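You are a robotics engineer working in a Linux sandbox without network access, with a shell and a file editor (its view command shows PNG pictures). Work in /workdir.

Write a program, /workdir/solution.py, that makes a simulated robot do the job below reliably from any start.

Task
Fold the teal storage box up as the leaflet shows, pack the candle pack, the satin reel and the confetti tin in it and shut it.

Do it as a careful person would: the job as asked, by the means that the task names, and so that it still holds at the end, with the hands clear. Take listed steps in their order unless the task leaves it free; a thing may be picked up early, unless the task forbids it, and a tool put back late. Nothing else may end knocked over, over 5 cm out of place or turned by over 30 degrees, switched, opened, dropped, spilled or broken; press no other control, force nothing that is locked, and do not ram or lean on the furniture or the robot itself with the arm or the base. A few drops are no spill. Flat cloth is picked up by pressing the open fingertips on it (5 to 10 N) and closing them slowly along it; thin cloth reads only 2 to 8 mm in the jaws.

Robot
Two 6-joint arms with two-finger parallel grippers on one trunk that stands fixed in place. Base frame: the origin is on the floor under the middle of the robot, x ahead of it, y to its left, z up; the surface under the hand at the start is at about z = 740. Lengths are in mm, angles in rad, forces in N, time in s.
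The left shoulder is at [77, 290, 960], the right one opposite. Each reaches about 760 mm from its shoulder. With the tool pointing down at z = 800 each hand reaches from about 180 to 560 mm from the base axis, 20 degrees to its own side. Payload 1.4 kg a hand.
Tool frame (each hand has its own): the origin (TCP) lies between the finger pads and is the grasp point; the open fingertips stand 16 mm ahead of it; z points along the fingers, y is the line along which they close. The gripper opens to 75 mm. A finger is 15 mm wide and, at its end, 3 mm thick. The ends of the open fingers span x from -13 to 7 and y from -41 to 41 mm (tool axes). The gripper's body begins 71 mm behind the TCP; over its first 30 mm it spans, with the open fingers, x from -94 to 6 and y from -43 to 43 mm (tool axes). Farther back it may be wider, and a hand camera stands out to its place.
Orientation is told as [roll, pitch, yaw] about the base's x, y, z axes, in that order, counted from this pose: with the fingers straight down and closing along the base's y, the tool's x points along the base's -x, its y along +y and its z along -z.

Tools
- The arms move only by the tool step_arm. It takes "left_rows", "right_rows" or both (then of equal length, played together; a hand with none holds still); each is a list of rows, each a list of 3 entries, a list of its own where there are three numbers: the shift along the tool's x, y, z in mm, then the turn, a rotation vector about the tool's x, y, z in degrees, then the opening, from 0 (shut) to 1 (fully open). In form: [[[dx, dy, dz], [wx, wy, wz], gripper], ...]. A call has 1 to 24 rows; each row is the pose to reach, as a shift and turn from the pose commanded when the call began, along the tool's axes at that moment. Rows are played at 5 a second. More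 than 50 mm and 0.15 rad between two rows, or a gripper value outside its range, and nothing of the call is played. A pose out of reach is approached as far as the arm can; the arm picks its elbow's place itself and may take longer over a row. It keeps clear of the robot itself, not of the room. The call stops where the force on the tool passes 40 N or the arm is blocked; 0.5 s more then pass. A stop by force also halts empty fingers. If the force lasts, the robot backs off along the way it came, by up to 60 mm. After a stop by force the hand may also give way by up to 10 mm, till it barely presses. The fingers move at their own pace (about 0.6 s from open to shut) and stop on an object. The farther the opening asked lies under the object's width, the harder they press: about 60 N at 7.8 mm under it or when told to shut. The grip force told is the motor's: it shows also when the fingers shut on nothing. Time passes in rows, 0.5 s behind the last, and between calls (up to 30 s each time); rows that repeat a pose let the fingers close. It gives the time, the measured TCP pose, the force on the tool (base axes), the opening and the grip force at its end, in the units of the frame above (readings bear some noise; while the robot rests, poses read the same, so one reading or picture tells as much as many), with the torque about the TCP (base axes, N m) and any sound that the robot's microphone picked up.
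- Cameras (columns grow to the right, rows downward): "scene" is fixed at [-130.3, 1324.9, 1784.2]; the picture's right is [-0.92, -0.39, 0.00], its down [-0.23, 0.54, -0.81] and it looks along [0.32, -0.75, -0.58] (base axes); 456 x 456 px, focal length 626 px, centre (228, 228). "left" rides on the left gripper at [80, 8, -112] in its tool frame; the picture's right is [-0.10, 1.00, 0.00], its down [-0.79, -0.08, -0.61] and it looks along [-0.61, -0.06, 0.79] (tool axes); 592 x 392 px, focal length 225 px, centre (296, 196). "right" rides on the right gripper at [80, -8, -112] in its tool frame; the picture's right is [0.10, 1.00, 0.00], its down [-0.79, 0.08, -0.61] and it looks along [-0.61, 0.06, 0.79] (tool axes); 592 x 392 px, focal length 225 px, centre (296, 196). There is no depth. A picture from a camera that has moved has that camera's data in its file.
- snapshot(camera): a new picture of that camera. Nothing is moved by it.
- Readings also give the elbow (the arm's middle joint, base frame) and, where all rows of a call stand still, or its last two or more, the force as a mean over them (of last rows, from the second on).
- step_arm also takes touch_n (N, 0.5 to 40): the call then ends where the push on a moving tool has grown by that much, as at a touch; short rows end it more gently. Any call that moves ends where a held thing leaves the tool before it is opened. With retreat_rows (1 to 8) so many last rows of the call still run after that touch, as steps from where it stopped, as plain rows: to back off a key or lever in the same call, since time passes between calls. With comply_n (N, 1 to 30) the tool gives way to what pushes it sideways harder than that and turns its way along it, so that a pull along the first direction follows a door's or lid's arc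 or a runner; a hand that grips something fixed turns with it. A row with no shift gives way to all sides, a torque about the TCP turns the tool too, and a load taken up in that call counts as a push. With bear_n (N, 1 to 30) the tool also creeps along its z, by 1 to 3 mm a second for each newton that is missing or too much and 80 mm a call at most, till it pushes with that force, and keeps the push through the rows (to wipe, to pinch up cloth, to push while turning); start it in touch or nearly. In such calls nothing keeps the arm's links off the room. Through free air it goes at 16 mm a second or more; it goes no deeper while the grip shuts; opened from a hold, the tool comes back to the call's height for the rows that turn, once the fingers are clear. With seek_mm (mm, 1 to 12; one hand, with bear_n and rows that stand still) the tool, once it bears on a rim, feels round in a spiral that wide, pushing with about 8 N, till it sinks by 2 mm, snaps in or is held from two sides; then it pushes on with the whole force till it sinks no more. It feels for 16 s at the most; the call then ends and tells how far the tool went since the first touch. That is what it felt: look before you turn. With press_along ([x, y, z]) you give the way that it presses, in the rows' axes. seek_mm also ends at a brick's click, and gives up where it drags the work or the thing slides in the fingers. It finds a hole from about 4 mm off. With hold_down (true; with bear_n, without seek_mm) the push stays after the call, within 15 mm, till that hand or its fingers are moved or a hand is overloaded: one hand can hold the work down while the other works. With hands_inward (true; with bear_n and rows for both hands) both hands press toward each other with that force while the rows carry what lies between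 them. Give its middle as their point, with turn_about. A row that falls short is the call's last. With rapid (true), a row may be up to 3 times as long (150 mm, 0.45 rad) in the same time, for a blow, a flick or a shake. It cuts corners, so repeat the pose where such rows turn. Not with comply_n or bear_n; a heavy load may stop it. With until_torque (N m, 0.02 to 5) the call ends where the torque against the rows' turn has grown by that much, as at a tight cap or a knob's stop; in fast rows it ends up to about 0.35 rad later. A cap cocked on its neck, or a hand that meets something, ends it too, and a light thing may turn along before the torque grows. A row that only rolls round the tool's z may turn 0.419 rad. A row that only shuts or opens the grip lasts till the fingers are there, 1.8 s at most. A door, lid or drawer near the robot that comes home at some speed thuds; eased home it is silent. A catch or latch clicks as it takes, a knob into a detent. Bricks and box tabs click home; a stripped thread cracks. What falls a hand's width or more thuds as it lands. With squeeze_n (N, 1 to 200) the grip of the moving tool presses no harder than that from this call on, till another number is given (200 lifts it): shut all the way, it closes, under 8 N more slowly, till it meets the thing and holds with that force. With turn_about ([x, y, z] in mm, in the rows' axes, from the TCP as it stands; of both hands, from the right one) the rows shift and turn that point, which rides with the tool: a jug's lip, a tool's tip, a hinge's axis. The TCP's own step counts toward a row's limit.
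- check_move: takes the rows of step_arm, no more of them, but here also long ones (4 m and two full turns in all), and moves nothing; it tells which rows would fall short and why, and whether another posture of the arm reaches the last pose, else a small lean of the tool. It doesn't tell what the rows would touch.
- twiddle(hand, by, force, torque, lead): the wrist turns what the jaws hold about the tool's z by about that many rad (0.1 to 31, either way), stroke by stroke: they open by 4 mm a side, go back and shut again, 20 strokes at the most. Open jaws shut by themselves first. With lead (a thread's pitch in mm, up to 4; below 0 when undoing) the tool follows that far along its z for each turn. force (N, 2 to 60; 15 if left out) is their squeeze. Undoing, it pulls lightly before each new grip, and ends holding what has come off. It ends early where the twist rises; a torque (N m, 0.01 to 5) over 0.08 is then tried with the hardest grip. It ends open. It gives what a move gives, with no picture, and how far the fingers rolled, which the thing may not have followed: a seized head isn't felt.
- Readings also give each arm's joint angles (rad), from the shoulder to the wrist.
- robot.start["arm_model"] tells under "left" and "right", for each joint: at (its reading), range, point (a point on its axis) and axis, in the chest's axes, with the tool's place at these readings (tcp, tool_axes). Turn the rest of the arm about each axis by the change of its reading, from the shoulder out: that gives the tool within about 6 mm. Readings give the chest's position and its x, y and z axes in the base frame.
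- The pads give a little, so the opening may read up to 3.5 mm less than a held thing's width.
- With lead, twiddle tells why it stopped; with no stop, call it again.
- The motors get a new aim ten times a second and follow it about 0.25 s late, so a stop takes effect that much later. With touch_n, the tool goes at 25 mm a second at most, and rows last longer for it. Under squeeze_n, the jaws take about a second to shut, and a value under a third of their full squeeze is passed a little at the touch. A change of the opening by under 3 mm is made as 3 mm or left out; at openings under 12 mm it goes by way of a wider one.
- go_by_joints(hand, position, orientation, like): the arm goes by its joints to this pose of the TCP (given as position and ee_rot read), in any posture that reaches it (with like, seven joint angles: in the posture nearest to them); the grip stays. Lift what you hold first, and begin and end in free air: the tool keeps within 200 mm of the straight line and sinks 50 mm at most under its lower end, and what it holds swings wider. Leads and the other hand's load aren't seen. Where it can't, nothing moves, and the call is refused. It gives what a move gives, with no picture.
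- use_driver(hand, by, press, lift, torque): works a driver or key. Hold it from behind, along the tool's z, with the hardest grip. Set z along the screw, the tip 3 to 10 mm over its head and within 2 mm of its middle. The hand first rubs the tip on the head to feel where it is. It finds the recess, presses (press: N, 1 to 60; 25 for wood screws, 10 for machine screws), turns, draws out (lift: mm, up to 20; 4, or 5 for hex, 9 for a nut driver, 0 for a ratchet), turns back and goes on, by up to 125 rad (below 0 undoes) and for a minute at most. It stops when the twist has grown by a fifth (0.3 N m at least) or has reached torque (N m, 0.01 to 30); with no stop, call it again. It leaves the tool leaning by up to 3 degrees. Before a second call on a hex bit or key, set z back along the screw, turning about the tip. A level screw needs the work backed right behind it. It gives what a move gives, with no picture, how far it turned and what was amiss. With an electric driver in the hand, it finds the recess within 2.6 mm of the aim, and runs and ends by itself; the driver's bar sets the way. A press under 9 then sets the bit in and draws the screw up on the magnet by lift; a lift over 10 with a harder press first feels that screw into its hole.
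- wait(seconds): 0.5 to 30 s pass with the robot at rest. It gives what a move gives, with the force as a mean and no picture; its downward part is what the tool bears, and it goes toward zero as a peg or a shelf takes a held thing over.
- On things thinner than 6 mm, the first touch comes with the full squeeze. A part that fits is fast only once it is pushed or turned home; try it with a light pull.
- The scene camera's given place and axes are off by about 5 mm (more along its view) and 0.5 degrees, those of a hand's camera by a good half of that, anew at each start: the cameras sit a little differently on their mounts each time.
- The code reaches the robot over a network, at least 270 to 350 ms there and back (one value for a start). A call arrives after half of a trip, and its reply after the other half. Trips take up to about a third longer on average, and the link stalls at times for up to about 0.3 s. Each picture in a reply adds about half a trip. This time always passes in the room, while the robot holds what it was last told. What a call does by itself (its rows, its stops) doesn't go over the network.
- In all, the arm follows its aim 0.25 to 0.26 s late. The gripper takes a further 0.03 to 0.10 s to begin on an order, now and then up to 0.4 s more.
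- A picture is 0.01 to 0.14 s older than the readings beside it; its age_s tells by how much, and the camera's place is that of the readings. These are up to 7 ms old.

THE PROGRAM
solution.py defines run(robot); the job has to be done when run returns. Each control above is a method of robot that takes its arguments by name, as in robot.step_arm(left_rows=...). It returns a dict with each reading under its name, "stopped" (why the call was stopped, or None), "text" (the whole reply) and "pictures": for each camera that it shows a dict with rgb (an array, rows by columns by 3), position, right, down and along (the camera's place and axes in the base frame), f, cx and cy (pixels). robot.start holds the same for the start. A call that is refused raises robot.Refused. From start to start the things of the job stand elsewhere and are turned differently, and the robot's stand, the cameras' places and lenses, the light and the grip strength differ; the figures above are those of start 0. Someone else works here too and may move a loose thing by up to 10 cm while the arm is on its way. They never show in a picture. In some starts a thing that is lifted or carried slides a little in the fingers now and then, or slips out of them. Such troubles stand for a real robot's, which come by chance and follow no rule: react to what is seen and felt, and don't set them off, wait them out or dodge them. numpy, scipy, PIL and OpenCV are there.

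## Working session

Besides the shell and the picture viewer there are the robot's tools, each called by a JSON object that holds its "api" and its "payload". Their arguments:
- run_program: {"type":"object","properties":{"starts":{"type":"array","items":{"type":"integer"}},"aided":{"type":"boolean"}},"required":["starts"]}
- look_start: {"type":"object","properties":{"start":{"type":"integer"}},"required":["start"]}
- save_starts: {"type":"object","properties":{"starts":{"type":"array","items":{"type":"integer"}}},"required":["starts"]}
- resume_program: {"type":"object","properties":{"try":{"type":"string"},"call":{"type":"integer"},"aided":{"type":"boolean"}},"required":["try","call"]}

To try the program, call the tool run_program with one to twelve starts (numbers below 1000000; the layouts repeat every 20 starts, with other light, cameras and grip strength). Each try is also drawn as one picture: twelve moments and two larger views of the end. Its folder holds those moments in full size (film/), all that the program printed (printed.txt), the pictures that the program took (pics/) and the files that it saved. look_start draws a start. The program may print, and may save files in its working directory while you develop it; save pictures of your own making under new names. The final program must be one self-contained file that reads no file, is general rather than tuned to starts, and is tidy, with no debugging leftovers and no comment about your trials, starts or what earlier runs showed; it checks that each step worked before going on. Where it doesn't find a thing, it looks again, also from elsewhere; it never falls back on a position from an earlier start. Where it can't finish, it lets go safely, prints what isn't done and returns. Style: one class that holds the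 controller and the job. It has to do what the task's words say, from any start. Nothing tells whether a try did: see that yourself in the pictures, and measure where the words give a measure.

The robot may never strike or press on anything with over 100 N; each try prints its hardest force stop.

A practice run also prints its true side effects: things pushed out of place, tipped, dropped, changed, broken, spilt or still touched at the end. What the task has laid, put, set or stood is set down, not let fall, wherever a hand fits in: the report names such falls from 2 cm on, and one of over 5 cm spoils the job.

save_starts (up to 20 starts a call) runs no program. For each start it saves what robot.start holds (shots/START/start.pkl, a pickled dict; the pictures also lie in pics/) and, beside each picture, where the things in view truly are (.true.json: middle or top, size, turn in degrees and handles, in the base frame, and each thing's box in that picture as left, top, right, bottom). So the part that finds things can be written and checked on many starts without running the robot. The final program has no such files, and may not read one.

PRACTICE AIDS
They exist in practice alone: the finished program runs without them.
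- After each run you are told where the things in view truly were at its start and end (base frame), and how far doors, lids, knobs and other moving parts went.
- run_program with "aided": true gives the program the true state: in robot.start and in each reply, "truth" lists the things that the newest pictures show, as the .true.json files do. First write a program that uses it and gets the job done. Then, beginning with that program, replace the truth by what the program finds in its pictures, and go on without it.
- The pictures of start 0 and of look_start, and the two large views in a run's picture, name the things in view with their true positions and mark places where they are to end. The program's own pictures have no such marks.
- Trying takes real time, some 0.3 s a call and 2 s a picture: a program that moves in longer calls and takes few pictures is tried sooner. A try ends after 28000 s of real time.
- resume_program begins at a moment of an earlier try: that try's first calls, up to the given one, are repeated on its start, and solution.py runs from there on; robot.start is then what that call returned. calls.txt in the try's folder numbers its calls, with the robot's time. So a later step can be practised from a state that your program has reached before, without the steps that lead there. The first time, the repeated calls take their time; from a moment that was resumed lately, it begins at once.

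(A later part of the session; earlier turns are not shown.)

{"api": "resume_program", "payload": {"try": "059_start0", "call": 227, "aided": true}}

```text
start 0: the program ran to its end; ended at 419 s after 41 calls; force stops 0; side effects: none; picture: runs/060_start0/film.png
truly, at the start (base frame, mm): teal storage box middle [388.0, 138.0, 741.0], turned -102.0 degrees; candle pack middle [543.0, -152.0, 753.0], turned -80.0 degrees; teal storage box inside top [392.0, 137.0, 743.0], turned -102.0 degrees; satin reel middle [448.0, -162.0, 754.0], turned -93.0 degrees; confetti tin middle [369.0, -172.0, 754.0], turned -73.0 degrees; parts tray middle [463.0, -161.0, 745.0], turned -83.0 degrees; teal storage box front wall middle [303.0, 156.0, 741.0], turned to 0.0 degrees (shut 90.0, open 0.0); teal storage box right inner wall middle [347.0, -49.0, 741.0], turned to 0.0 degrees (shut 90.0, open 0.0); teal storage box right front ear middle [280.0, 44.0, 741.0], turned to -0.0 degrees (shut 90.0, open 0.0); teal storage box right wall top middle [354.0, -17.0, 741.0], turned to 0.0 degrees (shut 90.0, open 0.0); teal storage box right outer wall middle [361.0, 16.0, 741.0], turned to -0.0 degrees (shut 90.0, open 0.0); teal storage box left front ear middle [329.0, 268.0, 741.0], turned to -0.0 degrees (shut 90.0, open 0.0); teal storage box right back ear middle [447.0, 7.0, 741.0], turned to 0.0 degrees (shut 90.0, open 0.0); teal storage box back wall middle [473.0, 119.0, 741.0], turned to -0.0 degrees (shut 90.0, open 0.0); teal storage box left outer wall middle [414.0, 259.0, 741.0], turned to -0.0 degrees (shut 90.0, open 0.0); teal storage box left wall top middle [421.0, 292.0, 741.0], turned to 0.0 degrees (shut 90.0, open 0.0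)
truly, at the end (base frame, mm): teal storage box middle [385.0, 89.0, 741.0], turned -90.0 degrees; candle pack middle [543.0, -152.0, 753.0], turned -80.0 degrees; satin reel middle [390.0, -162.0, 754.0], turned -95.0 degrees; confetti tin middle [408.0, 59.0, 753.0], turned -73.0 degrees; parts tray middle [463.0, -161.0, 745.0], turned -83.0 degrees; teal storage box left lid wing middle [442.0, 193.0, 858.0], turned to 0.4 degrees (shut 90.0, open 0.0); teal storage box right lid wing middle [440.0, -16.0, 858.0], turned to 0.5 degrees (shut 90.0, open 0.0); teal storage box left wall top middle [386.0, 179.0, 803.0], turned to 81.3 degrees (shut 90.0, open 0.0); teal storage box right outer wall middle [385.0, -5.0, 772.0], turned to 89.6 degrees (shut 90.0, open 0.0); teal storage box right wall top middle [385.0, -1.0, 803.0], turned to 80.5 degrees (shut 90.0, open 0.0); teal storage box right inner wall middle [385.0, 3.0, 774.0], turned to 98.8 degrees (shut 90.0, open 0.0); teal storage box left outer wall middle [386.0, 182.0, 772.0], turned to 89.6 degrees (shut 90.0, open 0.0); teal storage box lid middle [441.0, 89.0, 857.0], turned to 0.3 degrees (shut 90.0, open 0.0); teal storage box tuck flap middle [441.0, 89.0, 939.0], turned to -0.2 degrees (shut 90.0, open 0.0); teal storage box back wall middle [442.0, 89.0, 772.0], turned to 90.1 degrees (shut 90.0, open 0.0); teal storage box front wall middle [328.0, 89.0, 772.0], turned to 89.2 degrees (shut 90.0, open 0.0)
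truly, parts that move: teal storage box front wall turns from 90 (shut) to 0 (open) degrees: 0 at the start, 0 to 89.2 on the way, 89.2 at the end; teal storage box right inner wall turns from 90 (shut) to 0 (open) degrees: 0 at the start, 0 to 100.6 on the way, 98.8 at the end; teal storage box right front ear turns from 90 (shut) to 0 (open) degrees: -0 at the start, -0 to 90 on the way, 89.5 at the end; teal storage box right wall top turns from 90 (shut) to 0 (open) degrees: 0 at the start, 0 to 80.5 on the way, 80.5 at the end; teal storage box right outer wall turns from 90 (shut) to 0 (open) degrees: -0 at the start, -0 to 90.4 on the way, 89.6 at the end; teal storage box left front ear turns from 90 (shut) to 0 (open) degrees: -0 at the start, -0 to 89.6 on the way, 89.5 at the end; teal storage box right back ear turns from 90 (shut) to 0 (open) degrees: 0 at the start, 0 to 0 on the way, 0 at the end; teal storage box back wall turns from 90 (shut) to 0 (open) degrees: -0 at the start, -0 to 90.1 on the way, 90.1 at the end
```

```bash
cd /workdir && ./L 0 | sed 's/ | l \[[^|]*//; s/[LR][a-z]*=[0-9]* *//g'
```

```text
/workdir/runs/060_start0
[240] confetti tin [262.9 -13.4   0. ] [262.8 -10.9 100. ] [array([263.7, -20. ,  14. ])]
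[244] jaws r [262.   -8.3  10.5] off[-0.8  1.  -0.5] F[ 1 -1  1] g46.6
[254] down box 385,89,741 y-90 t0 B=90 F=89 | r [29.2 27.  10.2] off[-0.8 -4.   0.2] F[ 1 -2  4] g46.6
[258] up box 385,89,741 y-90 t0 B=90 F=89 | r [29.2 -3.4 89. ] off[-0.8 -0.4 -2. ] F[-2  2 -1] g55.7
[258] [array([253.7,  58.8,  14. ]), array([32.6, 19. , 13. ]), array([243.7, 153.8,  13. ])]
[268] satin reel [253.9  63.3  -0.1] [253.5  10.2 136. ] [array([253.6,   0.8,  14. ])]
[268] for n in d.GOODS: d.stow_good(n) / self.pick_good(name) / raise RuntimeError(f"the {name} has moved") / RuntimeError: the satin reel has moved
[268] end 418.6 cpu 3
```

```bash
cd /workdir && ls && wc -l parts/*.py dev/*.py && cat parts/00_head.py parts/10_geom.py parts/20_arm.py
```

```text
B
D
L
build.py
dev
parts
pics
runs
shots
show.py
solution.py
start0
tmp
    71 parts/00_head.py
    45 parts/10_geom.py
   163 parts/20_arm.py
   100 parts/30_blank.py
   192 parts/40_see.py
    43 parts/45_lens.py
   115 parts/50_hold.py
    91 parts/60_walls.py
    93 parts/70_sides.py
   109 parts/80_goods.py
    58 dev/base0.py
    10 dev/common.py
  1022 dev/core.py
    14 dev/e1.py
    27 dev/e2.py
    91 dev/harness.py
    10 dev/hooks.py
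   110 dev/model0.py
  2364 total
"""Fold the teal mailer box, pack the three goods in it and shut it.

Lengths are in mm. A hand's pose is that of the point midway between its fingertips. The box frame has
its origin under the middle of the base, x to the right, y toward the lid and z up.
"""
import re

import cv2
import numpy as np
from scipy.optimize import least_squares
from scipy.spatial.transform import Rotation


class BoxPacker:
    """The controller and the job."""

    HANDS = ("left", "right")
    SIDE = {"left": -1, "right": 1}
    JOINTS = [0, 1, 3, 4, 5, 6]
    FINGERS_DOWN = np.diag([-1.0, 1.0, -1.0])
    TIP = 16.0
    FULL_GAP = 75.0
    TABLE = 740.0
    CARD = 2.8
    FLOOR = 743.5
    # Torque of a crease (N mm) per mm of its length and degree that it would spring back.
    CREASE_STIFFNESS = 0.023
    # Cross-sections of a finger: place along it, reach of its sloping back, thickness.
    FINGER = ((0, -5, 1.8), (-29, -24, 6.8), (-68, -50, 24), (-82, -62, 25))
    # Stretches of a finger's outline as its camera sees it: ends, number of samples, outward side.
    FINGER_OUTLINE = (((6, 2.3, -4), (6.5, 6.3, -25), 8, (0, 1, 0)), ((6.5, 9.1, -34), (6.5, 20.1, -60), 8, (0, 1, 0)),
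                      ((5.2, 0.3, -1.2), (5.2, 1.3, -1.2), 3, (0, 0, 1)), ((-10, 0, -8), (-32, 0, -39), 8, (0, -1, 0)))
    # How far friction lets each joint trail its command (rad); refined while moving.
    STICTION = (0.0035, 0.012, 0.007, 0.0075, 0.0075, 0.006)
    STIFFNESS = np.array([75, 75, 75, 11, 10, 10]) * 1000.0
    # Attitudes of the hand (see `grip`) at the start and at the end of folding each ear.
    EAR_ATTITUDES = {"right front ear": ((180, 44, 180), (180, 44, 180)), "right back ear": ((212, 50, 155), (212, 50, 155)),
                     "left front ear": ((15, 35, 25), (3, 37, 0)), "left back ear": ((85, 57, 10), (90, 53, 68))}
    # The coloured part of each good, its place in the box and how far the hand leans to put it there.
    GOODS = {
        "confetti tin": {"colour": (255, 0.3), "oblong": False, "half size": 24, "heights": (14, 20), "slot": (30, 27), "lean": 43},
        "satin reel": {"colour": (336, 0.3), "oblong": False, "half size": 20.5, "heights": (5, 20), "slot": (30, -24), "lean": 20},
        "candle pack": {"colour": (53, 0.4), "oblong": True, "half size": (25, 40), "heights": (0, 18), "slot": (-30, 2), "lean": 33}}
    COMPASS = np.array([(np.cos(a), np.sin(a)) for a in np.arange(32) * np.pi / 16])

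    # The estimated state: per arm its mounting, joint zeros, camera mount and a local remainder,
    # then the pose of the box and its crease angles.
    ARM_STATE = {"left": slice(0, 24), "right": slice(24, 48)}
    BOX_STATE = slice(48, 54)
    CREASE_STATE = 53
    ARM_SIGMA = [10, 10, 6, .006, .015, .003, .015, .015, .015, .05, .05, .06,
                 3, 3, 4, .005, .005, .005, 1, 1, 1, .003, .003, .003]

    def __init__(self, robot):
        self.robot = robot
        self.reading = robot.start
        self.build_arms(robot.start)
        self.build_blank()
        self.state = np.zeros(self.CREASE_STATE + len(self.panels))
        self.cov = np.diag(np.square(self.ARM_SIGMA * 2 + [0] * (len(self.state) - 48))).astype(float)
        self.gap = {h: self.FULL_GAP for h in self.HANDS}
        self.commanded = {h: self.read_pose(h) for h in self.HANDS}
        self.aim = {h: self.joints(h) for h in self.HANDS}
        self.push = {h: np.zeros(3) for h in self.HANDS}
        self.drag = {h: np.zeros(6) for h in self.HANDS}
        self.stiction = {h: np.array(self.STICTION) for h in self.HANDS}
        self.droop = {h: np.zeros(6) for h in self.HANDS}
        self.seen_at = {h: self.joints(h) for h in self.HANDS}
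        self.holding = {}
        self.clicks = 0

    # ------------------------------------------------------------------ geometry

    @staticmethod
    def rot(vector):
        return cv2.Rodrigues(np.array(vector, float))[0]

    @staticmethod
    def rotvec(matrix):
        return Rotation.from_matrix(matrix[:3, :3]).as_rotvec()

    @staticmethod
    def frame(axes=np.eye(3), origin=(0, 0, 0)):
        pose = np.eye(4)
        pose[:3, :3], pose[:3, 3] = axes, origin
        return pose

    def inverse(self, pose):
        return self.frame(pose[:3, :3].T, -pose[:3, :3].T @ pose[:3, 3])

    def about(self, vector, point):
        axes = self.rot(vector)
        return self.frame(axes, point - axes @ point)

    def shift(self, x=0.0, y=0.0, z=0.0):
        return self.frame(origin=(x, y, z))

    @staticmethod
    def apply(pose, points):
        return np.asarray(points, float) @ pose[:3, :3].T + pose[:3, 3]

    def twist(self, start, end):
        """Shift and turn, in the outer axes, that take one pose to another."""
        return np.r_[end[:3, 3] - start[:3, 3], self.rotvec(end[:3, :3] @ start[:3, :3].T)]

    def between(self, start, end, part):
        step = self.twist(start, end) * part
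        return self.frame(self.rot(step[3:]) @ start[:3, :3], start[:3, 3] + step[:3])

    def grip(self, point, facing, lean=0.0, toward=None):
        """Hand pose at a point: the camera looks toward the compass angle `facing`, and the fingers
        are swung from straight down by `lean` toward the compass angle `toward` (degrees)."""
        way = np.radians(facing if toward is None else toward)
        swing = self.rot(np.radians(lean) * np.array([np.sin(way), -np.cos(way), 0]))
        return self.frame(swing @ self.rot([0, 0, np.radians(facing)]) @ self.FINGERS_DOWN, point)

    # ------------------------------------------------------------------ arms

    def build_arms(self, start):
        self.chain, self.mount = {}, {}
        chest = self.frame(np.array(start["chest axes"]).T, start["chest position"])
        for hand in self.HANDS:
            model = start["arm_model"][hand]
            axes = np.array(model["axis"])[self.JOINTS] @ chest[:3, :3].T
            tool = Rotation.from_matrix(chest[:3, :3] @ np.array(model["tool_axes"]).T).as_matrix()
            self.chain[hand] = {
                "at": np.array(model["at"])[self.JOINTS],
                "range": np.array(model["range"])[self.JOINTS],
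                "points": self.apply(chest, model["point"])[self.JOINTS],
                "axes": axes / np.linalg.norm(axes, axis=1, keepdims=True),
                "tip": self.frame(tool, self.apply(chest, model["tcp"])) @ self.shift(z=self.TIP)}
            self.mount[hand] = self.inverse(self.read_pose(hand)) @ self.told_camera(start["pictures"][hand])

    def read_pose(self, hand):
        axes = Rotation.from_euler("xyz", self.reading[hand + "_ee_rot"]).as_matrix() @ self.FINGERS_DOWN
        return self.frame(axes, self.reading[hand + "_position"]) @ self.shift(z=self.TIP)

    def links(self, hand, joints):
        """The hand's pose as the motors tell it, and the points and axes of the joints."""
        chain, pose = self.chain[hand], np.eye(4)
        points, axes = np.empty((6, 3)), np.empty((6, 3))
        for i in range(6):
            points[i], axes[i] = self.apply(pose, chain["points"][i]), pose[:3, :3] @ chain["axes"][i]
            pose = pose @ self.about(chain["axes"][i] * (joints[i] - chain["at"][i]), chain["points"][i])
        return pose @ chain["tip"], points, axes

    def solve_joints(self, hand, goal, joints, margin=0.0):
        """Joint angles for a pose as the motors tell it, and how far they miss it."""
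        weights = np.array([1, 1, 1, 200, 200, 200.0])
        low, high = self.chain[hand]["range"].T
        for _ in range(25):
            pose, points, axes = self.links(hand, joints)
            error = self.twist(pose, goal) * weights
            if np.linalg.norm(error) < 0.05:
                break
            jac = np.vstack([np.cross(axes, pose[:3, 3] - points).T, axes.T]) * weights[:, None]
            step = np.linalg.solve(jac.T @ jac + 20 * np.eye(6), jac.T @ error)
            joints = np.clip(joints + step * min(1, 0.5 / np.abs(step).max()), low + margin, high - margin)
        return joints, np.linalg.norm(error)

    def joints(self, hand):
        told = np.array(self.reading[hand + "_joint angles"])[self.JOINTS]
        return self.solve_joints(hand, self.read_pose(hand), told)[0]

    def true_pose(self, hand, joints, errors=None):
        """Where the hand truly is at these joint readings, by the arm's estimated errors."""
        errors = self.state[self.ARM_STATE[hand]] if errors is None else errors
        pose = self.about(errors[3:6], self.chain[hand]["points"][0]) @ self.links(hand, joints + errors[6:12])[0]
        return self.frame(self.rot(errors[21:24]) @ pose[:3, :3], pose[:3, 3] + errors[:3] + errors[18:21])

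    def reach(self, hand, pose, joints=None):
        """Joint readings that truly put the hand at a pose of the box frame, and the miss."""
        errors, pose = self.state[self.ARM_STATE[hand]], self.box() @ pose
        pose = self.frame(self.rot(-errors[21:24]) @ pose[:3, :3], pose[:3, 3] - errors[:3] - errors[18:21])
        pose = self.about(-errors[3:6], self.chain[hand]["points"][0]) @ pose
        joints = self.aim[hand] if joints is None else joints
        joints, miss = self.solve_joints(hand, pose, joints + errors[6:12], margin=-0.15)
        low, high = self.chain[hand]["range"].T
        allowed = np.clip(joints - errors[6:12], low + 0.03, high - 0.03)
        return allowed, miss + 200 * np.abs(allowed + errors[6:12] - joints).sum()

    def where(self, hand):
        """The hand's present pose in the box frame."""
        return self.inverse(self.box()) @ self.true_pose(hand, self.joints(hand))

    def aimed(self, hand):
        """The pose in the box frame that the hand was last sent to."""
        return self.inverse(self.box()) @ self.true_pose(hand, self.aim[hand])

    def yielding(self, hand, joints, force):
        """How far the joints give way when the fingertips push with a force of the box frame."""
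        pose, points, axes = self.links(hand, joints)
        return np.cross(axes, pose[:3, 3] - points) @ (self.box()[:3, :3] @ force) / self.STIFFNESS

    def play(self, tracks, **options):
        """Play lists of (joint angles, finger gap, force), leading each joint by its friction and load."""
        orders = []
        for row in zip(*tracks.values()):
            order = {}
            for hand, (joints, gap, force) in zip(tracks, row):
                self.drag[hand] = np.clip(self.drag[hand] + (joints - self.aim[hand]) / 0.002, -1, 1)
                self.aim[hand], self.gap[hand], self.push[hand] = joints, gap, force
                lead = self.drag[hand] * self.stiction[hand] + self.droop[hand] + self.yielding(hand, joints, force)
                order[hand] = (self.links(hand, joints + lead)[0], gap)
            orders.append(order)
        while orders:
            orders = orders[self.step(orders[:24], options):]

    def step(self, orders, options):
        """One call of step_arm through commanded poses and gaps; gives how many of them are done."""
        to_tcp, rows, owners = self.shift(z=-self.TIP), {hand + "_rows": [] for hand in orders[0]}, []
        origins = {hand: self.inverse(self.commanded[hand] @ to_tcp) for hand in orders[0]}
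        for number, order in enumerate(orders, 1):
            steps = [np.linalg.norm(self.twist(self.commanded[h], order[h][0]).reshape(2, 3), axis=1) for h in order]
            count = int(np.max(np.divide(steps, (46, 0.145)))) + 1
            if len(owners) + count > 24:
                break
            owners += [number] * count
            for hand, (pose, gap) in order.items():
                for part in np.arange(1, count + 1) / count:
                    row = origins[hand] @ self.between(self.commanded[hand], pose, part) @ to_tcp
                    rows[hand + "_rows"].append([row[:3, 3].tolist(), np.degrees(self.rotvec(row)).tolist(),
                                                 float(np.clip(gap / self.FULL_GAP, 0, 1))])
                self.commanded[hand] = pose
        self.reading = self.robot.step_arm(**rows, **options)
        self.clicks += "".join(re.findall(r"heard: (.*)", self.reading["text"])).count("click")
        trouble = self.reading["stopped"] or ("out of reach" in self.reading["text"] and "out of reach")
        if not trouble:
            return owners[-1]
        self.commanded.update({hand: self.read_pose(hand) for hand in origins})
        if "left the tool" in trouble:
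            row = re.search(r"row (\d+)", trouble)
            return owners[min(int(row[1]), len(owners)) - 1 if row else -1] - 1
        for hand in origins:
            self.aim[hand], self.push[hand] = self.joints(hand), np.zeros(3)
        raise RuntimeError(f"a move fell short: {trouble}")

    def move(self, speed=60.0, dwell=0, options=None, **paths):
        """Lead one or both hands through poses of the box frame; a finger gap and a force may go with each."""
        paths = {h: p if isinstance(p, list) else [p] for h, p in paths.items()}
        last = {h: (self.aimed(h), self.gap[h], self.push[h], self.aim[h]) for h in paths}
        tracks = {h: [] for h in paths}
        for leg in zip(*paths.values()):
            goals, count = {}, 1
            for hand, goal in zip(paths, leg):
                goal = goal if isinstance(goal, tuple) else (goal,)
                pose, gap, force = goals[hand] = goal + (None, last[hand][1], np.zeros(3))[len(goal):]
                step, strain = self.twist(last[hand][0], pose), np.linalg.norm((force - last[hand][2]) * (1, 1, 0.3))
                length = max(np.linalg.norm(step[:3]) + 3 * strain, abs(gap - last[hand][1]) / 2)
                turn = np.linalg.norm(step[3:]) + 0.02 * strain
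                count = max(count, int(np.ceil(max(5 * length / speed, turn / min(0.11, speed / 500)))))
            for hand, (pose, gap, force) in goals.items():
                start, start_gap, start_force, joints = last[hand]
                for part in np.arange(1, count + 1) / count:
                    joints, miss = self.reach(hand, self.between(start, pose, part), joints)
                    if miss > 3:
                        raise RuntimeError(f"the {hand} hand cannot reach {pose[:3, 3].round()}")
                    tracks[hand].append((joints, start_gap + part * (gap - start_gap), start_force + part * (force - start_force)))
                last[hand] = (pose, gap, np.array(force, float), joints)
        self.play({h: t + t[-1:] * dwell for h, t in tracks.items()}, **(options or {}))

    def learn_friction(self, hand):
        """After a move through free air, adapt the lead to how far the joints stopped short."""
        short = np.clip(self.aim[hand] - self.joints(hand), -0.008, 0.008) * (np.abs(self.drag[hand]) == 1)
        self.stiction[hand] = np.clip(self.stiction[hand] + 0.12 * short * self.drag[hand], 0.002, 0.025)
        self.droop[hand] = self.droop[hand] + 0.12 * short

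    def settle(self, hand, tolerance=1.3, tries=3):
        """Nudge the joints that friction has left off their aim."""
        for _ in range(tries):
            if np.linalg.norm(self.twist(self.where(hand), self.aimed(hand))[:3]) < tolerance:
                return
            short = self.aim[hand] - self.joints(hand)
            self.drag[hand] = np.where(np.abs(short) > 0.003, np.sign(short), self.drag[hand])
            droop = self.droop[hand]
            self.droop[hand] = droop + 0.5 * short
            self.play({hand: [(self.aim[hand], self.gap[hand], self.push[hand])]})
            self.droop[hand] = droop
```

```bash
cd /workdir && cat parts/30_blank.py parts/40_see.py
```

```text
    # ------------------------------------------------------------------ the blank

    def build_blank(self):
        """Panels as (parent, outward direction, distance of the crease, outline), and points on their edges."""
        def mirrored(outline):
            return [(-x, y) for x, y in outline[::-1]]

        def whole(half):
            return half + mirrored(half)

        def arc(x, y, radius, start, end):
            return [(x + radius * np.cos(a), y + radius * np.sin(a)) for a in np.radians(np.linspace(start, end, 5))]

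        ear = [(90, 59.8), (141, 59.8), (145, 63.8), (145, 100), (119, 114.2), (90, 116)]
        self.panels = {
            "base": (None, None, None, whole([(93.5, -56.5), (93.5, 56.5)])),
            "front": ("base", (0, -1), 56.5, whole(arc(0, -117.3, 11, 90, 0) + [(90, -117.3), (90, -56.5)])),
            "back": ("base", (0, 1), 56.5, whole([(90, 56.5), (90, 117.7)])),
            "lid": ("back", (0, 1), 117.7, whole([(82, 117.7), (82, 228)])),
            "tuck": ("lid", (0, 1), 228, whole([(78.6, 228)] + arc(58, 263.6, 20.6, 0, 90)))}
        sides = {
            "front ear": ("front", 90, [(x, -y) for x, y in ear[::-1]]),
            "back ear": ("back", 90, ear),
            "outer": ("base", 93.5, [(93.5, -58), (154.5, -58), (154.5, 58), (93.5, 58)]),
            "top": ("outer", 154.5, [(154.5, -54.5), (161.3, -54.3), (161.3, 54.3), (154.5, 54.5)]),
            "inner": ("top", 161.3, [(161.3, -54.3), (223.2, -51), (223.2, 51), (161.3, 54.3)]),
            "wing": ("lid", 82, [(82, 120.5), (92, 122.7), (105, 129.2), (118, 141.3), (129, 155.6),
                                 (136.6, 169), (136.6, 204), (82, 223)])}
        for side, sign in (("right ", 1), ("left ", -1)):
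            for name, (parent, crease, outline) in sides.items():
                self.panels[side + name] = (side + parent if parent in sides else parent, (sign, 0), crease,
                                            outline if sign > 0 else mirrored(outline))
        self.index = {name: i for i, name in enumerate(self.panels)}
        self.carried = np.eye(len(self.panels), dtype=bool)
        self.plan = np.full((900, 1000), -1, np.int8)
        self.hinge_axes, self.hinge_points = np.zeros((2, len(self.panels), 3))
        for i, (parent, outward, crease, outline) in enumerate(self.panels.values()):
            cv2.fillPoly(self.plan, [np.round((np.array(outline) + (250, 140)) * 32).astype(np.int32)], i, shift=4)
            if parent:
                self.carried[i] |= self.carried[self.index[parent]]
                self.hinge_axes[i, :2], self.hinge_points[i, :2] = (outward[1], -outward[0]), np.multiply(outward, crease)
        loops = [(i, panel[3], False) for i, panel in enumerate(self.panels.values())]
        for x in (-87.6, 87.6):
            for y in (-30, 30):
                loops.append((0, [(x - 2.4, y - 11.7), (x - 2.4, y + 11.7), (x + 2.4, y + 11.7), (x + 2.4, y - 11.7)], True))
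        rim = []
        for owner, outline, is_slot in loops:
            for start, end in zip(np.array(outline), np.roll(outline, -1, axis=0)):
                length = np.linalg.norm(end - start)
                count = int(length / 4)
                for part in (np.arange(count) + 0.5) / max(count, 1):
                    point, normal = start + part * (end - start), (end - start)[::-1] * (1, -1) / length
                    beyond = -1 if is_slot else self.panel_at(point + 0.8 * normal)
                    if beyond < owner:
                        rim.append([*point, *normal, owner, beyond])
        rim = np.array(rim)
        self.rim_points, self.rim_normals = rim[:, :2], rim[:, 2:4]
        self.rim_owner, self.rim_beyond = rim[:, 4].astype(int), rim[:, 5].astype(int)

    def panel_at(self, points):
        columns = np.clip(np.round((points[..., 0] + 250) * 2), 0, 999).astype(int)
        rows = np.clip(np.round((points[..., 1] + 140) * 2), 0, 899).astype(int)
        return self.plan[rows, columns]

    def box(self, state=None):
        place = (self.state if state is None else state)[self.BOX_STATE]
        return self.frame(self.rot([place[3], place[4], 0]) @ self.rot([0, 0, place[5]]), place[:3])

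    def angle(self, name):
        return np.degrees(self.state[self.CREASE_STATE + self.index[name]])

    def panel_frames(self, state=None):
        """For each panel, the move from the flat blank's middle plane to its place in the box frame."""
        angles = (self.state if state is None else state)[self.CREASE_STATE:]
        frames = [self.shift(z=self.CARD / 2)]
        for i, panel in list(enumerate(self.panels.values()))[1:]:
            frames.append(frames[self.index[panel[0]]] @ self.about(self.hinge_axes[i] * angles[i], self.hinge_points[i]))
        return np.array(frames)

    def visible_rim(self, frames, eye):
        """Edge points that show from an eye: their numbers, places, outward normals and tangents."""
        axes = frames[self.rim_owner, :3, :3]
        points = np.einsum("nij,nj->ni", axes[:, :, :2], self.rim_points) + frames[self.rim_owner, :3, 3]
        normals = np.einsum("nij,nj->ni", axes[:, :, :2], self.rim_normals)
        tangents = np.cross(axes[:, :, 2], normals)
        views = (eye - points) / np.linalg.norm(eye - points, axis=1, keepdims=True)
        facing = (views * axes[:, :, 2]).sum(1)
        across = np.cross(tangents, views)
        across *= (np.sign((across * normals).sum(1)) / (np.linalg.norm(across, axis=1) + 1e-9))[:, None]
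        onward = np.einsum("nij,nj->ni", frames[self.rim_beyond, :3, :2], self.rim_normals)
        cut = self.rim_beyond < 0
        shown = (np.abs(facing) > 0.12) & (cut | ((onward * across).sum(1) < -0.1))
        points = points + np.where(cut[:, None], axes[:, :, 2] * np.sign(facing)[:, None], across) * self.CARD / 2
        for i, frame in enumerate(frames):
            local_eye, local = (eye - frame[:3, 3]) @ frame[:3, :3], (points - frame[:3, 3]) @ frame[:3, :3]
            behind = np.flatnonzero(shown & (local[:, 2] * local_eye[2] < 0) & (self.rim_owner != i) & (self.rim_beyond != i))
            hits = local_eye + (local[behind] - local_eye) * (local_eye[2] / (local_eye[2] - local[behind, 2:]))
            shown[behind[self.panel_at(hits) == i]] = False
        return np.flatnonzero(shown), points[shown], across[shown], tangents[shown]

    # ------------------------------------------------------------------ seeing

    def told_camera(self, picture):
        axes = np.array([picture["right"], picture["down"], picture["along"]]).T
        return self.frame(Rotation.from_matrix(axes).as_matrix(), picture["position"])

    def lens(self, hand, errors=None):
        """The camera's true pose on its hand."""
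        errors = self.state[self.ARM_STATE[hand]] if errors is None else errors
        mount = self.mount[hand]
        return self.frame(self.rot(errors[15:18]) @ mount[:3, :3], mount[:3, 3] + errors[12:15])

    def camera(self, view, errors=None):
        return self.true_pose(view["hand"], view["joints"], errors) @ self.lens(view["hand"], errors)

    @staticmethod
    def project(view, points):
        return points[..., :2] / np.maximum(points[..., 2:], 1.0) * view["f"] + (view["cx"] - 0.5, view["cy"] - 0.5)

    def hand_solids(self, gap, margin=0.0):
        """Corner points of convex solids that make up a hand, in its own frame."""
        solids = []
        for sign in (-1, 1):
            for pair in zip(self.FINGER, self.FINGER[1:]):
                solids.append([(x, sign * y, z + margin * (z == 0)) for z, back, thick in pair
                               for x in (back - margin, 6.5 + margin) for y in (gap / 2 - margin, gap / 2 + thick + margin)])
        solids.append([(x, y, z) for x in (-94, 6.5 + margin) for y in (-45 - margin, 45 + margin) for z in (-76 + margin, -100)])
        solids.append([(x, y, z) for x in (-78, -10) for y in (-34, 34) for z in (-100, -230)])
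        return np.array(solids, float)

    def take_view(self, hand, picture=None):
        """A hand camera's picture with its tealness and a mask of where the hands hide the scene."""
        view = dict(picture or self.robot.snapshot(camera=hand)["pictures"][hand], hand=hand)
        told = self.told_camera(view) @ self.inverse(self.mount[hand])
        view["joints"] = self.solve_joints(hand, told, self.joints(hand))[0]
        red, green, blue = cv2.split(cv2.GaussianBlur(view["rgb"].astype(np.float32), (0, 0), 0.7))
        view["teal"] = np.minimum((green + blue) / 2, green * 1.04) - red
        view["purity"] = view["teal"] / (green + 12) * (blue < 1.25 * green + 4)
        view["hidden"] = np.zeros(red.shape, np.float32)
        to_camera = self.inverse(self.camera(view))
        for other in self.HANDS:
            pose = self.inverse(self.lens(hand)) if other == hand else to_camera @ self.true_pose(other, self.joints(other))
            for solid in self.apply(pose, self.hand_solids(self.reading[other + "_finger_gap"], 2.5)):
                if solid[:, 2].max() > 20 and (other == hand or solid[:, 2].min() > 5):
                    corners = self.project(view, solid[solid[:, 2] > 5])
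                    cv2.fillConvexPoly(view["hidden"], cv2.convexHull(corners.round().astype(np.int32)), 1.0)
        view["hidden"][int(1.6 * view["cy"]):, int(0.45 * view["cx"]):int(1.55 * view["cx"])] = 1
        return view

    def edge_model(self, view, state):
        """The edge points that a view should show in a state, with their pixels and outward directions."""
        frames = self.panel_frames(state)
        eye = self.inverse(self.box(state)) @ self.camera(view, state[self.ARM_STATE[view["hand"]]])
        numbers, points, across, tangents = self.visible_rim(frames, eye[:3, 3])
        to_camera = self.inverse(eye)
        local = self.apply(to_camera, points)
        pixels = self.project(view, local)
        keep = (local[:, 2] > 25) & (np.abs(pixels - (view["cx"], view["cy"])) < (view["cx"] - 3, view["cy"] - 3)).all(1)
        keep[keep] = view["hidden"][pixels[keep, 1].astype(int), pixels[keep, 0].astype(int)] == 0
        pixels, local = pixels[keep], local[keep]
        normals = (self.project(view, local + tangents[keep] @ eye[:3, :3]) - pixels)[:, ::-1] * (1, -1)
        normals /= np.linalg.norm(normals, axis=1, keepdims=True) + 1e-9
        outward = ((self.project(view, local + across[keep] @ eye[:3, :3]) - pixels) * normals).sum(1)
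        return {"numbers": numbers[keep], "points": points[keep], "local": local, "pixels": pixels,
                "normals": normals * np.sign(outward)[:, None], "scale": np.abs(outward), "frames": frames, "eye": eye}

    @staticmethod
    def find_edges(view, model, windows):
        """Along each normal, the offset of the likeliest step down from teal, and whether there is one."""
        count = len(model["pixels"])
        if not count:
            return np.zeros(0), np.zeros(0, bool)
        windows = np.broadcast_to(windows, count)[:, None]
        half = np.ceil(windows.max()) + 2.5
        offsets = np.arange(-half, half + 0.1, 0.5)
        grid = (model["pixels"][:, None] + model["normals"][:, None] * offsets[:, None]).astype(np.float32)
        teal, purity, hidden = (cv2.remap(view[key], grid, None, cv2.INTER_LINEAR, borderValue=border)
                                for key, border in (("teal", 0), ("purity", 0), ("hidden", 1)))
        offsets, slope = offsets[4:-4], teal[:, 2:-6] - teal[:, 6:-2]
        drop = (teal[:, 1:-7] - np.minimum(teal[:, 6:-2], teal[:, 7:-1])) / np.maximum(teal[:, 1:-7], 18)
        valid = (purity[:, :-8] > 0.22) & (hidden[:, :-8] + hidden[:, 8:] == 0) & (drop > 0.35) & (np.abs(offsets) <= windows)
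        valid[:, 1:-1] &= (slope[:, 1:-1] >= slope[:, 2:]) & (slope[:, 1:-1] >= slope[:, :-2])
        merit = valid * np.minimum(drop, 0.7) * np.exp(-0.8 * (offsets / windows) ** 2)
        best, rows = np.clip(merit.argmax(1), 1, len(offsets) - 2), np.arange(count)
        before, at, after = slope[rows, best - 1], slope[rows, best], slope[rows, best + 1]
        return offsets[best] + 0.25 * np.clip((before - after) / (before - 2 * at + after + 1e-6), -1, 1), merit[rows, best] > 0

    def edge_jacobian(self, view, state, model):
        """How each edge point moves along its normal in the picture with each part of the state."""
        local, normals, arm = model["local"], model["normals"], self.ARM_STATE[view["hand"]]
        pull = np.c_[normals, -(normals * local[:, :2]).sum(1) / local[:, 2]] * view["f"] / local[:, 2:]
        camera, box = self.camera(view, state[arm]), self.box(state)
        if "twists" not in view:
            view["twists"] = np.array([self.twist(camera, self.camera(view, state[arm] + step)) / 1e-5
                                       for step in np.eye(24) * 1e-5]).T
        jac = np.zeros((len(local), len(state)))
        in_room, in_box = pull @ camera[:3, :3].T, pull @ model["eye"][:3, :3].T
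        jac[:, arm] = -np.c_[in_room, np.cross(local @ camera[:3, :3].T, in_room)] @ view["twists"]
        jac[:, self.BOX_STATE] = np.c_[in_room, np.cross(model["points"] @ box[:3, :3].T, in_room)]
        for i, frame in list(enumerate(model["frames"]))[1:]:
            moved = self.carried[self.rim_owner[model["numbers"]], i]
            lever = model["points"][moved] - self.apply(frame, self.hinge_points[i])
            jac[moved, self.CREASE_STATE + i] = np.cross(lever, in_box[moved]) @ frame[:3, :3] @ self.hinge_axes[i]
        return jac

    def fit(self, views, state, widths=(24, 16, 10, 6, 4, 3, 2, 2)):
        """Pull a state onto the edges seen, held by the present estimate; gives it and its covariance."""
        cov = self.cov
        for width in widths:
            parts = []
            for view in views:
                model = self.edge_model(view, state)
                jac = self.edge_jacobian(view, state, model)
                slack = 1.2 + 0.6 * model["scale"]
                windows = np.maximum(np.minimum(2.5 * np.sqrt(((jac @ self.cov) * jac).sum(1)) + slack, width), slack)
                offsets, found = self.find_edges(view, model, windows)
                parts.append(np.c_[jac, offsets, windows, np.hypot(1.0, 1.2 * model["scale"])][found])
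            parts = np.vstack(parts)
            jac, (offsets, windows, sigmas) = parts[:, :-3], parts[:, -3:].T
            offsets = offsets + jac @ (state - self.state)
            change = state - self.state
            for spread in (1.0, 0.6, 0.4, 0.4):
                weights = 1 / (1 + ((offsets - jac @ change) / (spread * windows)) ** 2) ** 2 / (sigmas ** 2 + (windows / 5) ** 2)
                cov = np.linalg.solve(np.eye(len(state)) + self.cov @ (jac.T * weights) @ jac, self.cov)
                change = cov @ (jac.T * weights) @ offsets
            state = self.state + change
        return state, (cov + cov.T) / 2

    def support(self, view, state=None, panels=None, slack=1.5):
        """How many of the edge points due in a view are found there, and how many are due."""
        model = self.edge_model(view, self.state if state is None else state)
        found = self.find_edges(view, model, slack + 0.5 * model["scale"])[1]
        if panels:
            found = found[np.isin(self.rim_owner[model["numbers"]], [self.index[p] for p in panels])]
        return int(found.sum()), len(found)

    def age(self, view):
        """The local part of an arm's error fades as the arm moves on."""
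        hand = view["hand"]
        kept = 0.9 * np.exp(-np.linalg.norm(view["joints"] - self.seen_at[hand]) / 0.3)
        local = np.arange(self.ARM_STATE[hand].stop - 6, self.ARM_STATE[hand].stop)
        self.state[local] *= kept
        self.cov[local] *= kept
        self.cov[:, local] *= kept
        self.cov[local, local] += (1 - kept ** 2) * np.square(self.ARM_SIGMA[-6:])
        self.seen_at[hand] = view["joints"]

    def expect(self, name, degrees, spread):
        """Start a crease's estimate afresh."""
        i = self.CREASE_STATE + self.index[name]
        self.cov[i], self.cov[:, i] = 0, 0
        self.state[i], self.cov[i, i] = np.radians(degrees), np.radians(spread) ** 2

    def disturb(self, slide, lift=0.0):
        """Allow that the box has slid or tipped by about so many mm."""
        self.cov[self.BOX_STATE, self.BOX_STATE] += np.diag(np.square([slide, slide, lift, lift / 80, lift / 80, slide / 120]))

    def look(self, *hands):
        views = [self.take_view(hand) for hand in hands]
        for view in views:
            self.age(view)
        self.state, self.cov = self.fit(views, self.state)
        return views

    def overhead(self, view, image, height, cell):
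        """An image laid out on a level plane, rows along x from 100 and columns along y from -500."""
        x, y = np.meshgrid(np.arange(100, 800, cell), np.arange(-500, 600, cell), indexing="ij")
        local = self.apply(self.inverse(self.camera(view)), np.stack([x, y, np.full(x.shape, height)], -1))
        return cv2.remap(image, self.project(view, local).astype(np.float32), None, cv2.INTER_LINEAR) * (local[..., 2] > 20)

    def locate_blank(self, view):
        """Search the table for the flat blank's outline and fit it; tells whether it is there."""
        cell, size = 5.0, 125
        vote = np.where(view["purity"] > 0.25, 1, -1).astype(np.float32) * (1 - view["hidden"])
        table = np.pad(self.overhead(view, vote, self.TABLE + self.CARD, cell), size // 2).astype(np.float32)
        x, y = (np.indices((size, size)) - size // 2) * cell
        best = (-np.inf,)
        for yaw in np.radians(np.arange(-270, 90, 4)):
            shape = self.panel_at(np.stack([x * np.cos(yaw) + y * np.sin(yaw), y * np.cos(yaw) - x * np.sin(yaw)], -1)) >= 0
            shape = shape.astype(np.float32)
            merit = cv2.matchTemplate(table, 2 * shape - cv2.dilate(shape, np.ones((7, 7))), cv2.TM_CCORR)
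            _, top, _, (column, row) = cv2.minMaxLoc(merit)
            best = max(best, (top, 100 + row * cell, -500 + column * cell, yaw))
        self.state[self.BOX_STATE] = (best[1], best[2], self.TABLE, 0, 0, best[3])
        self.disturb(20)
        state, cov = self.fit([view], self.state)
        found, due = self.support(view, state)
        if found < max(80, 0.5 * due):
            return False
        self.state, self.cov = state, cov
        return True
```

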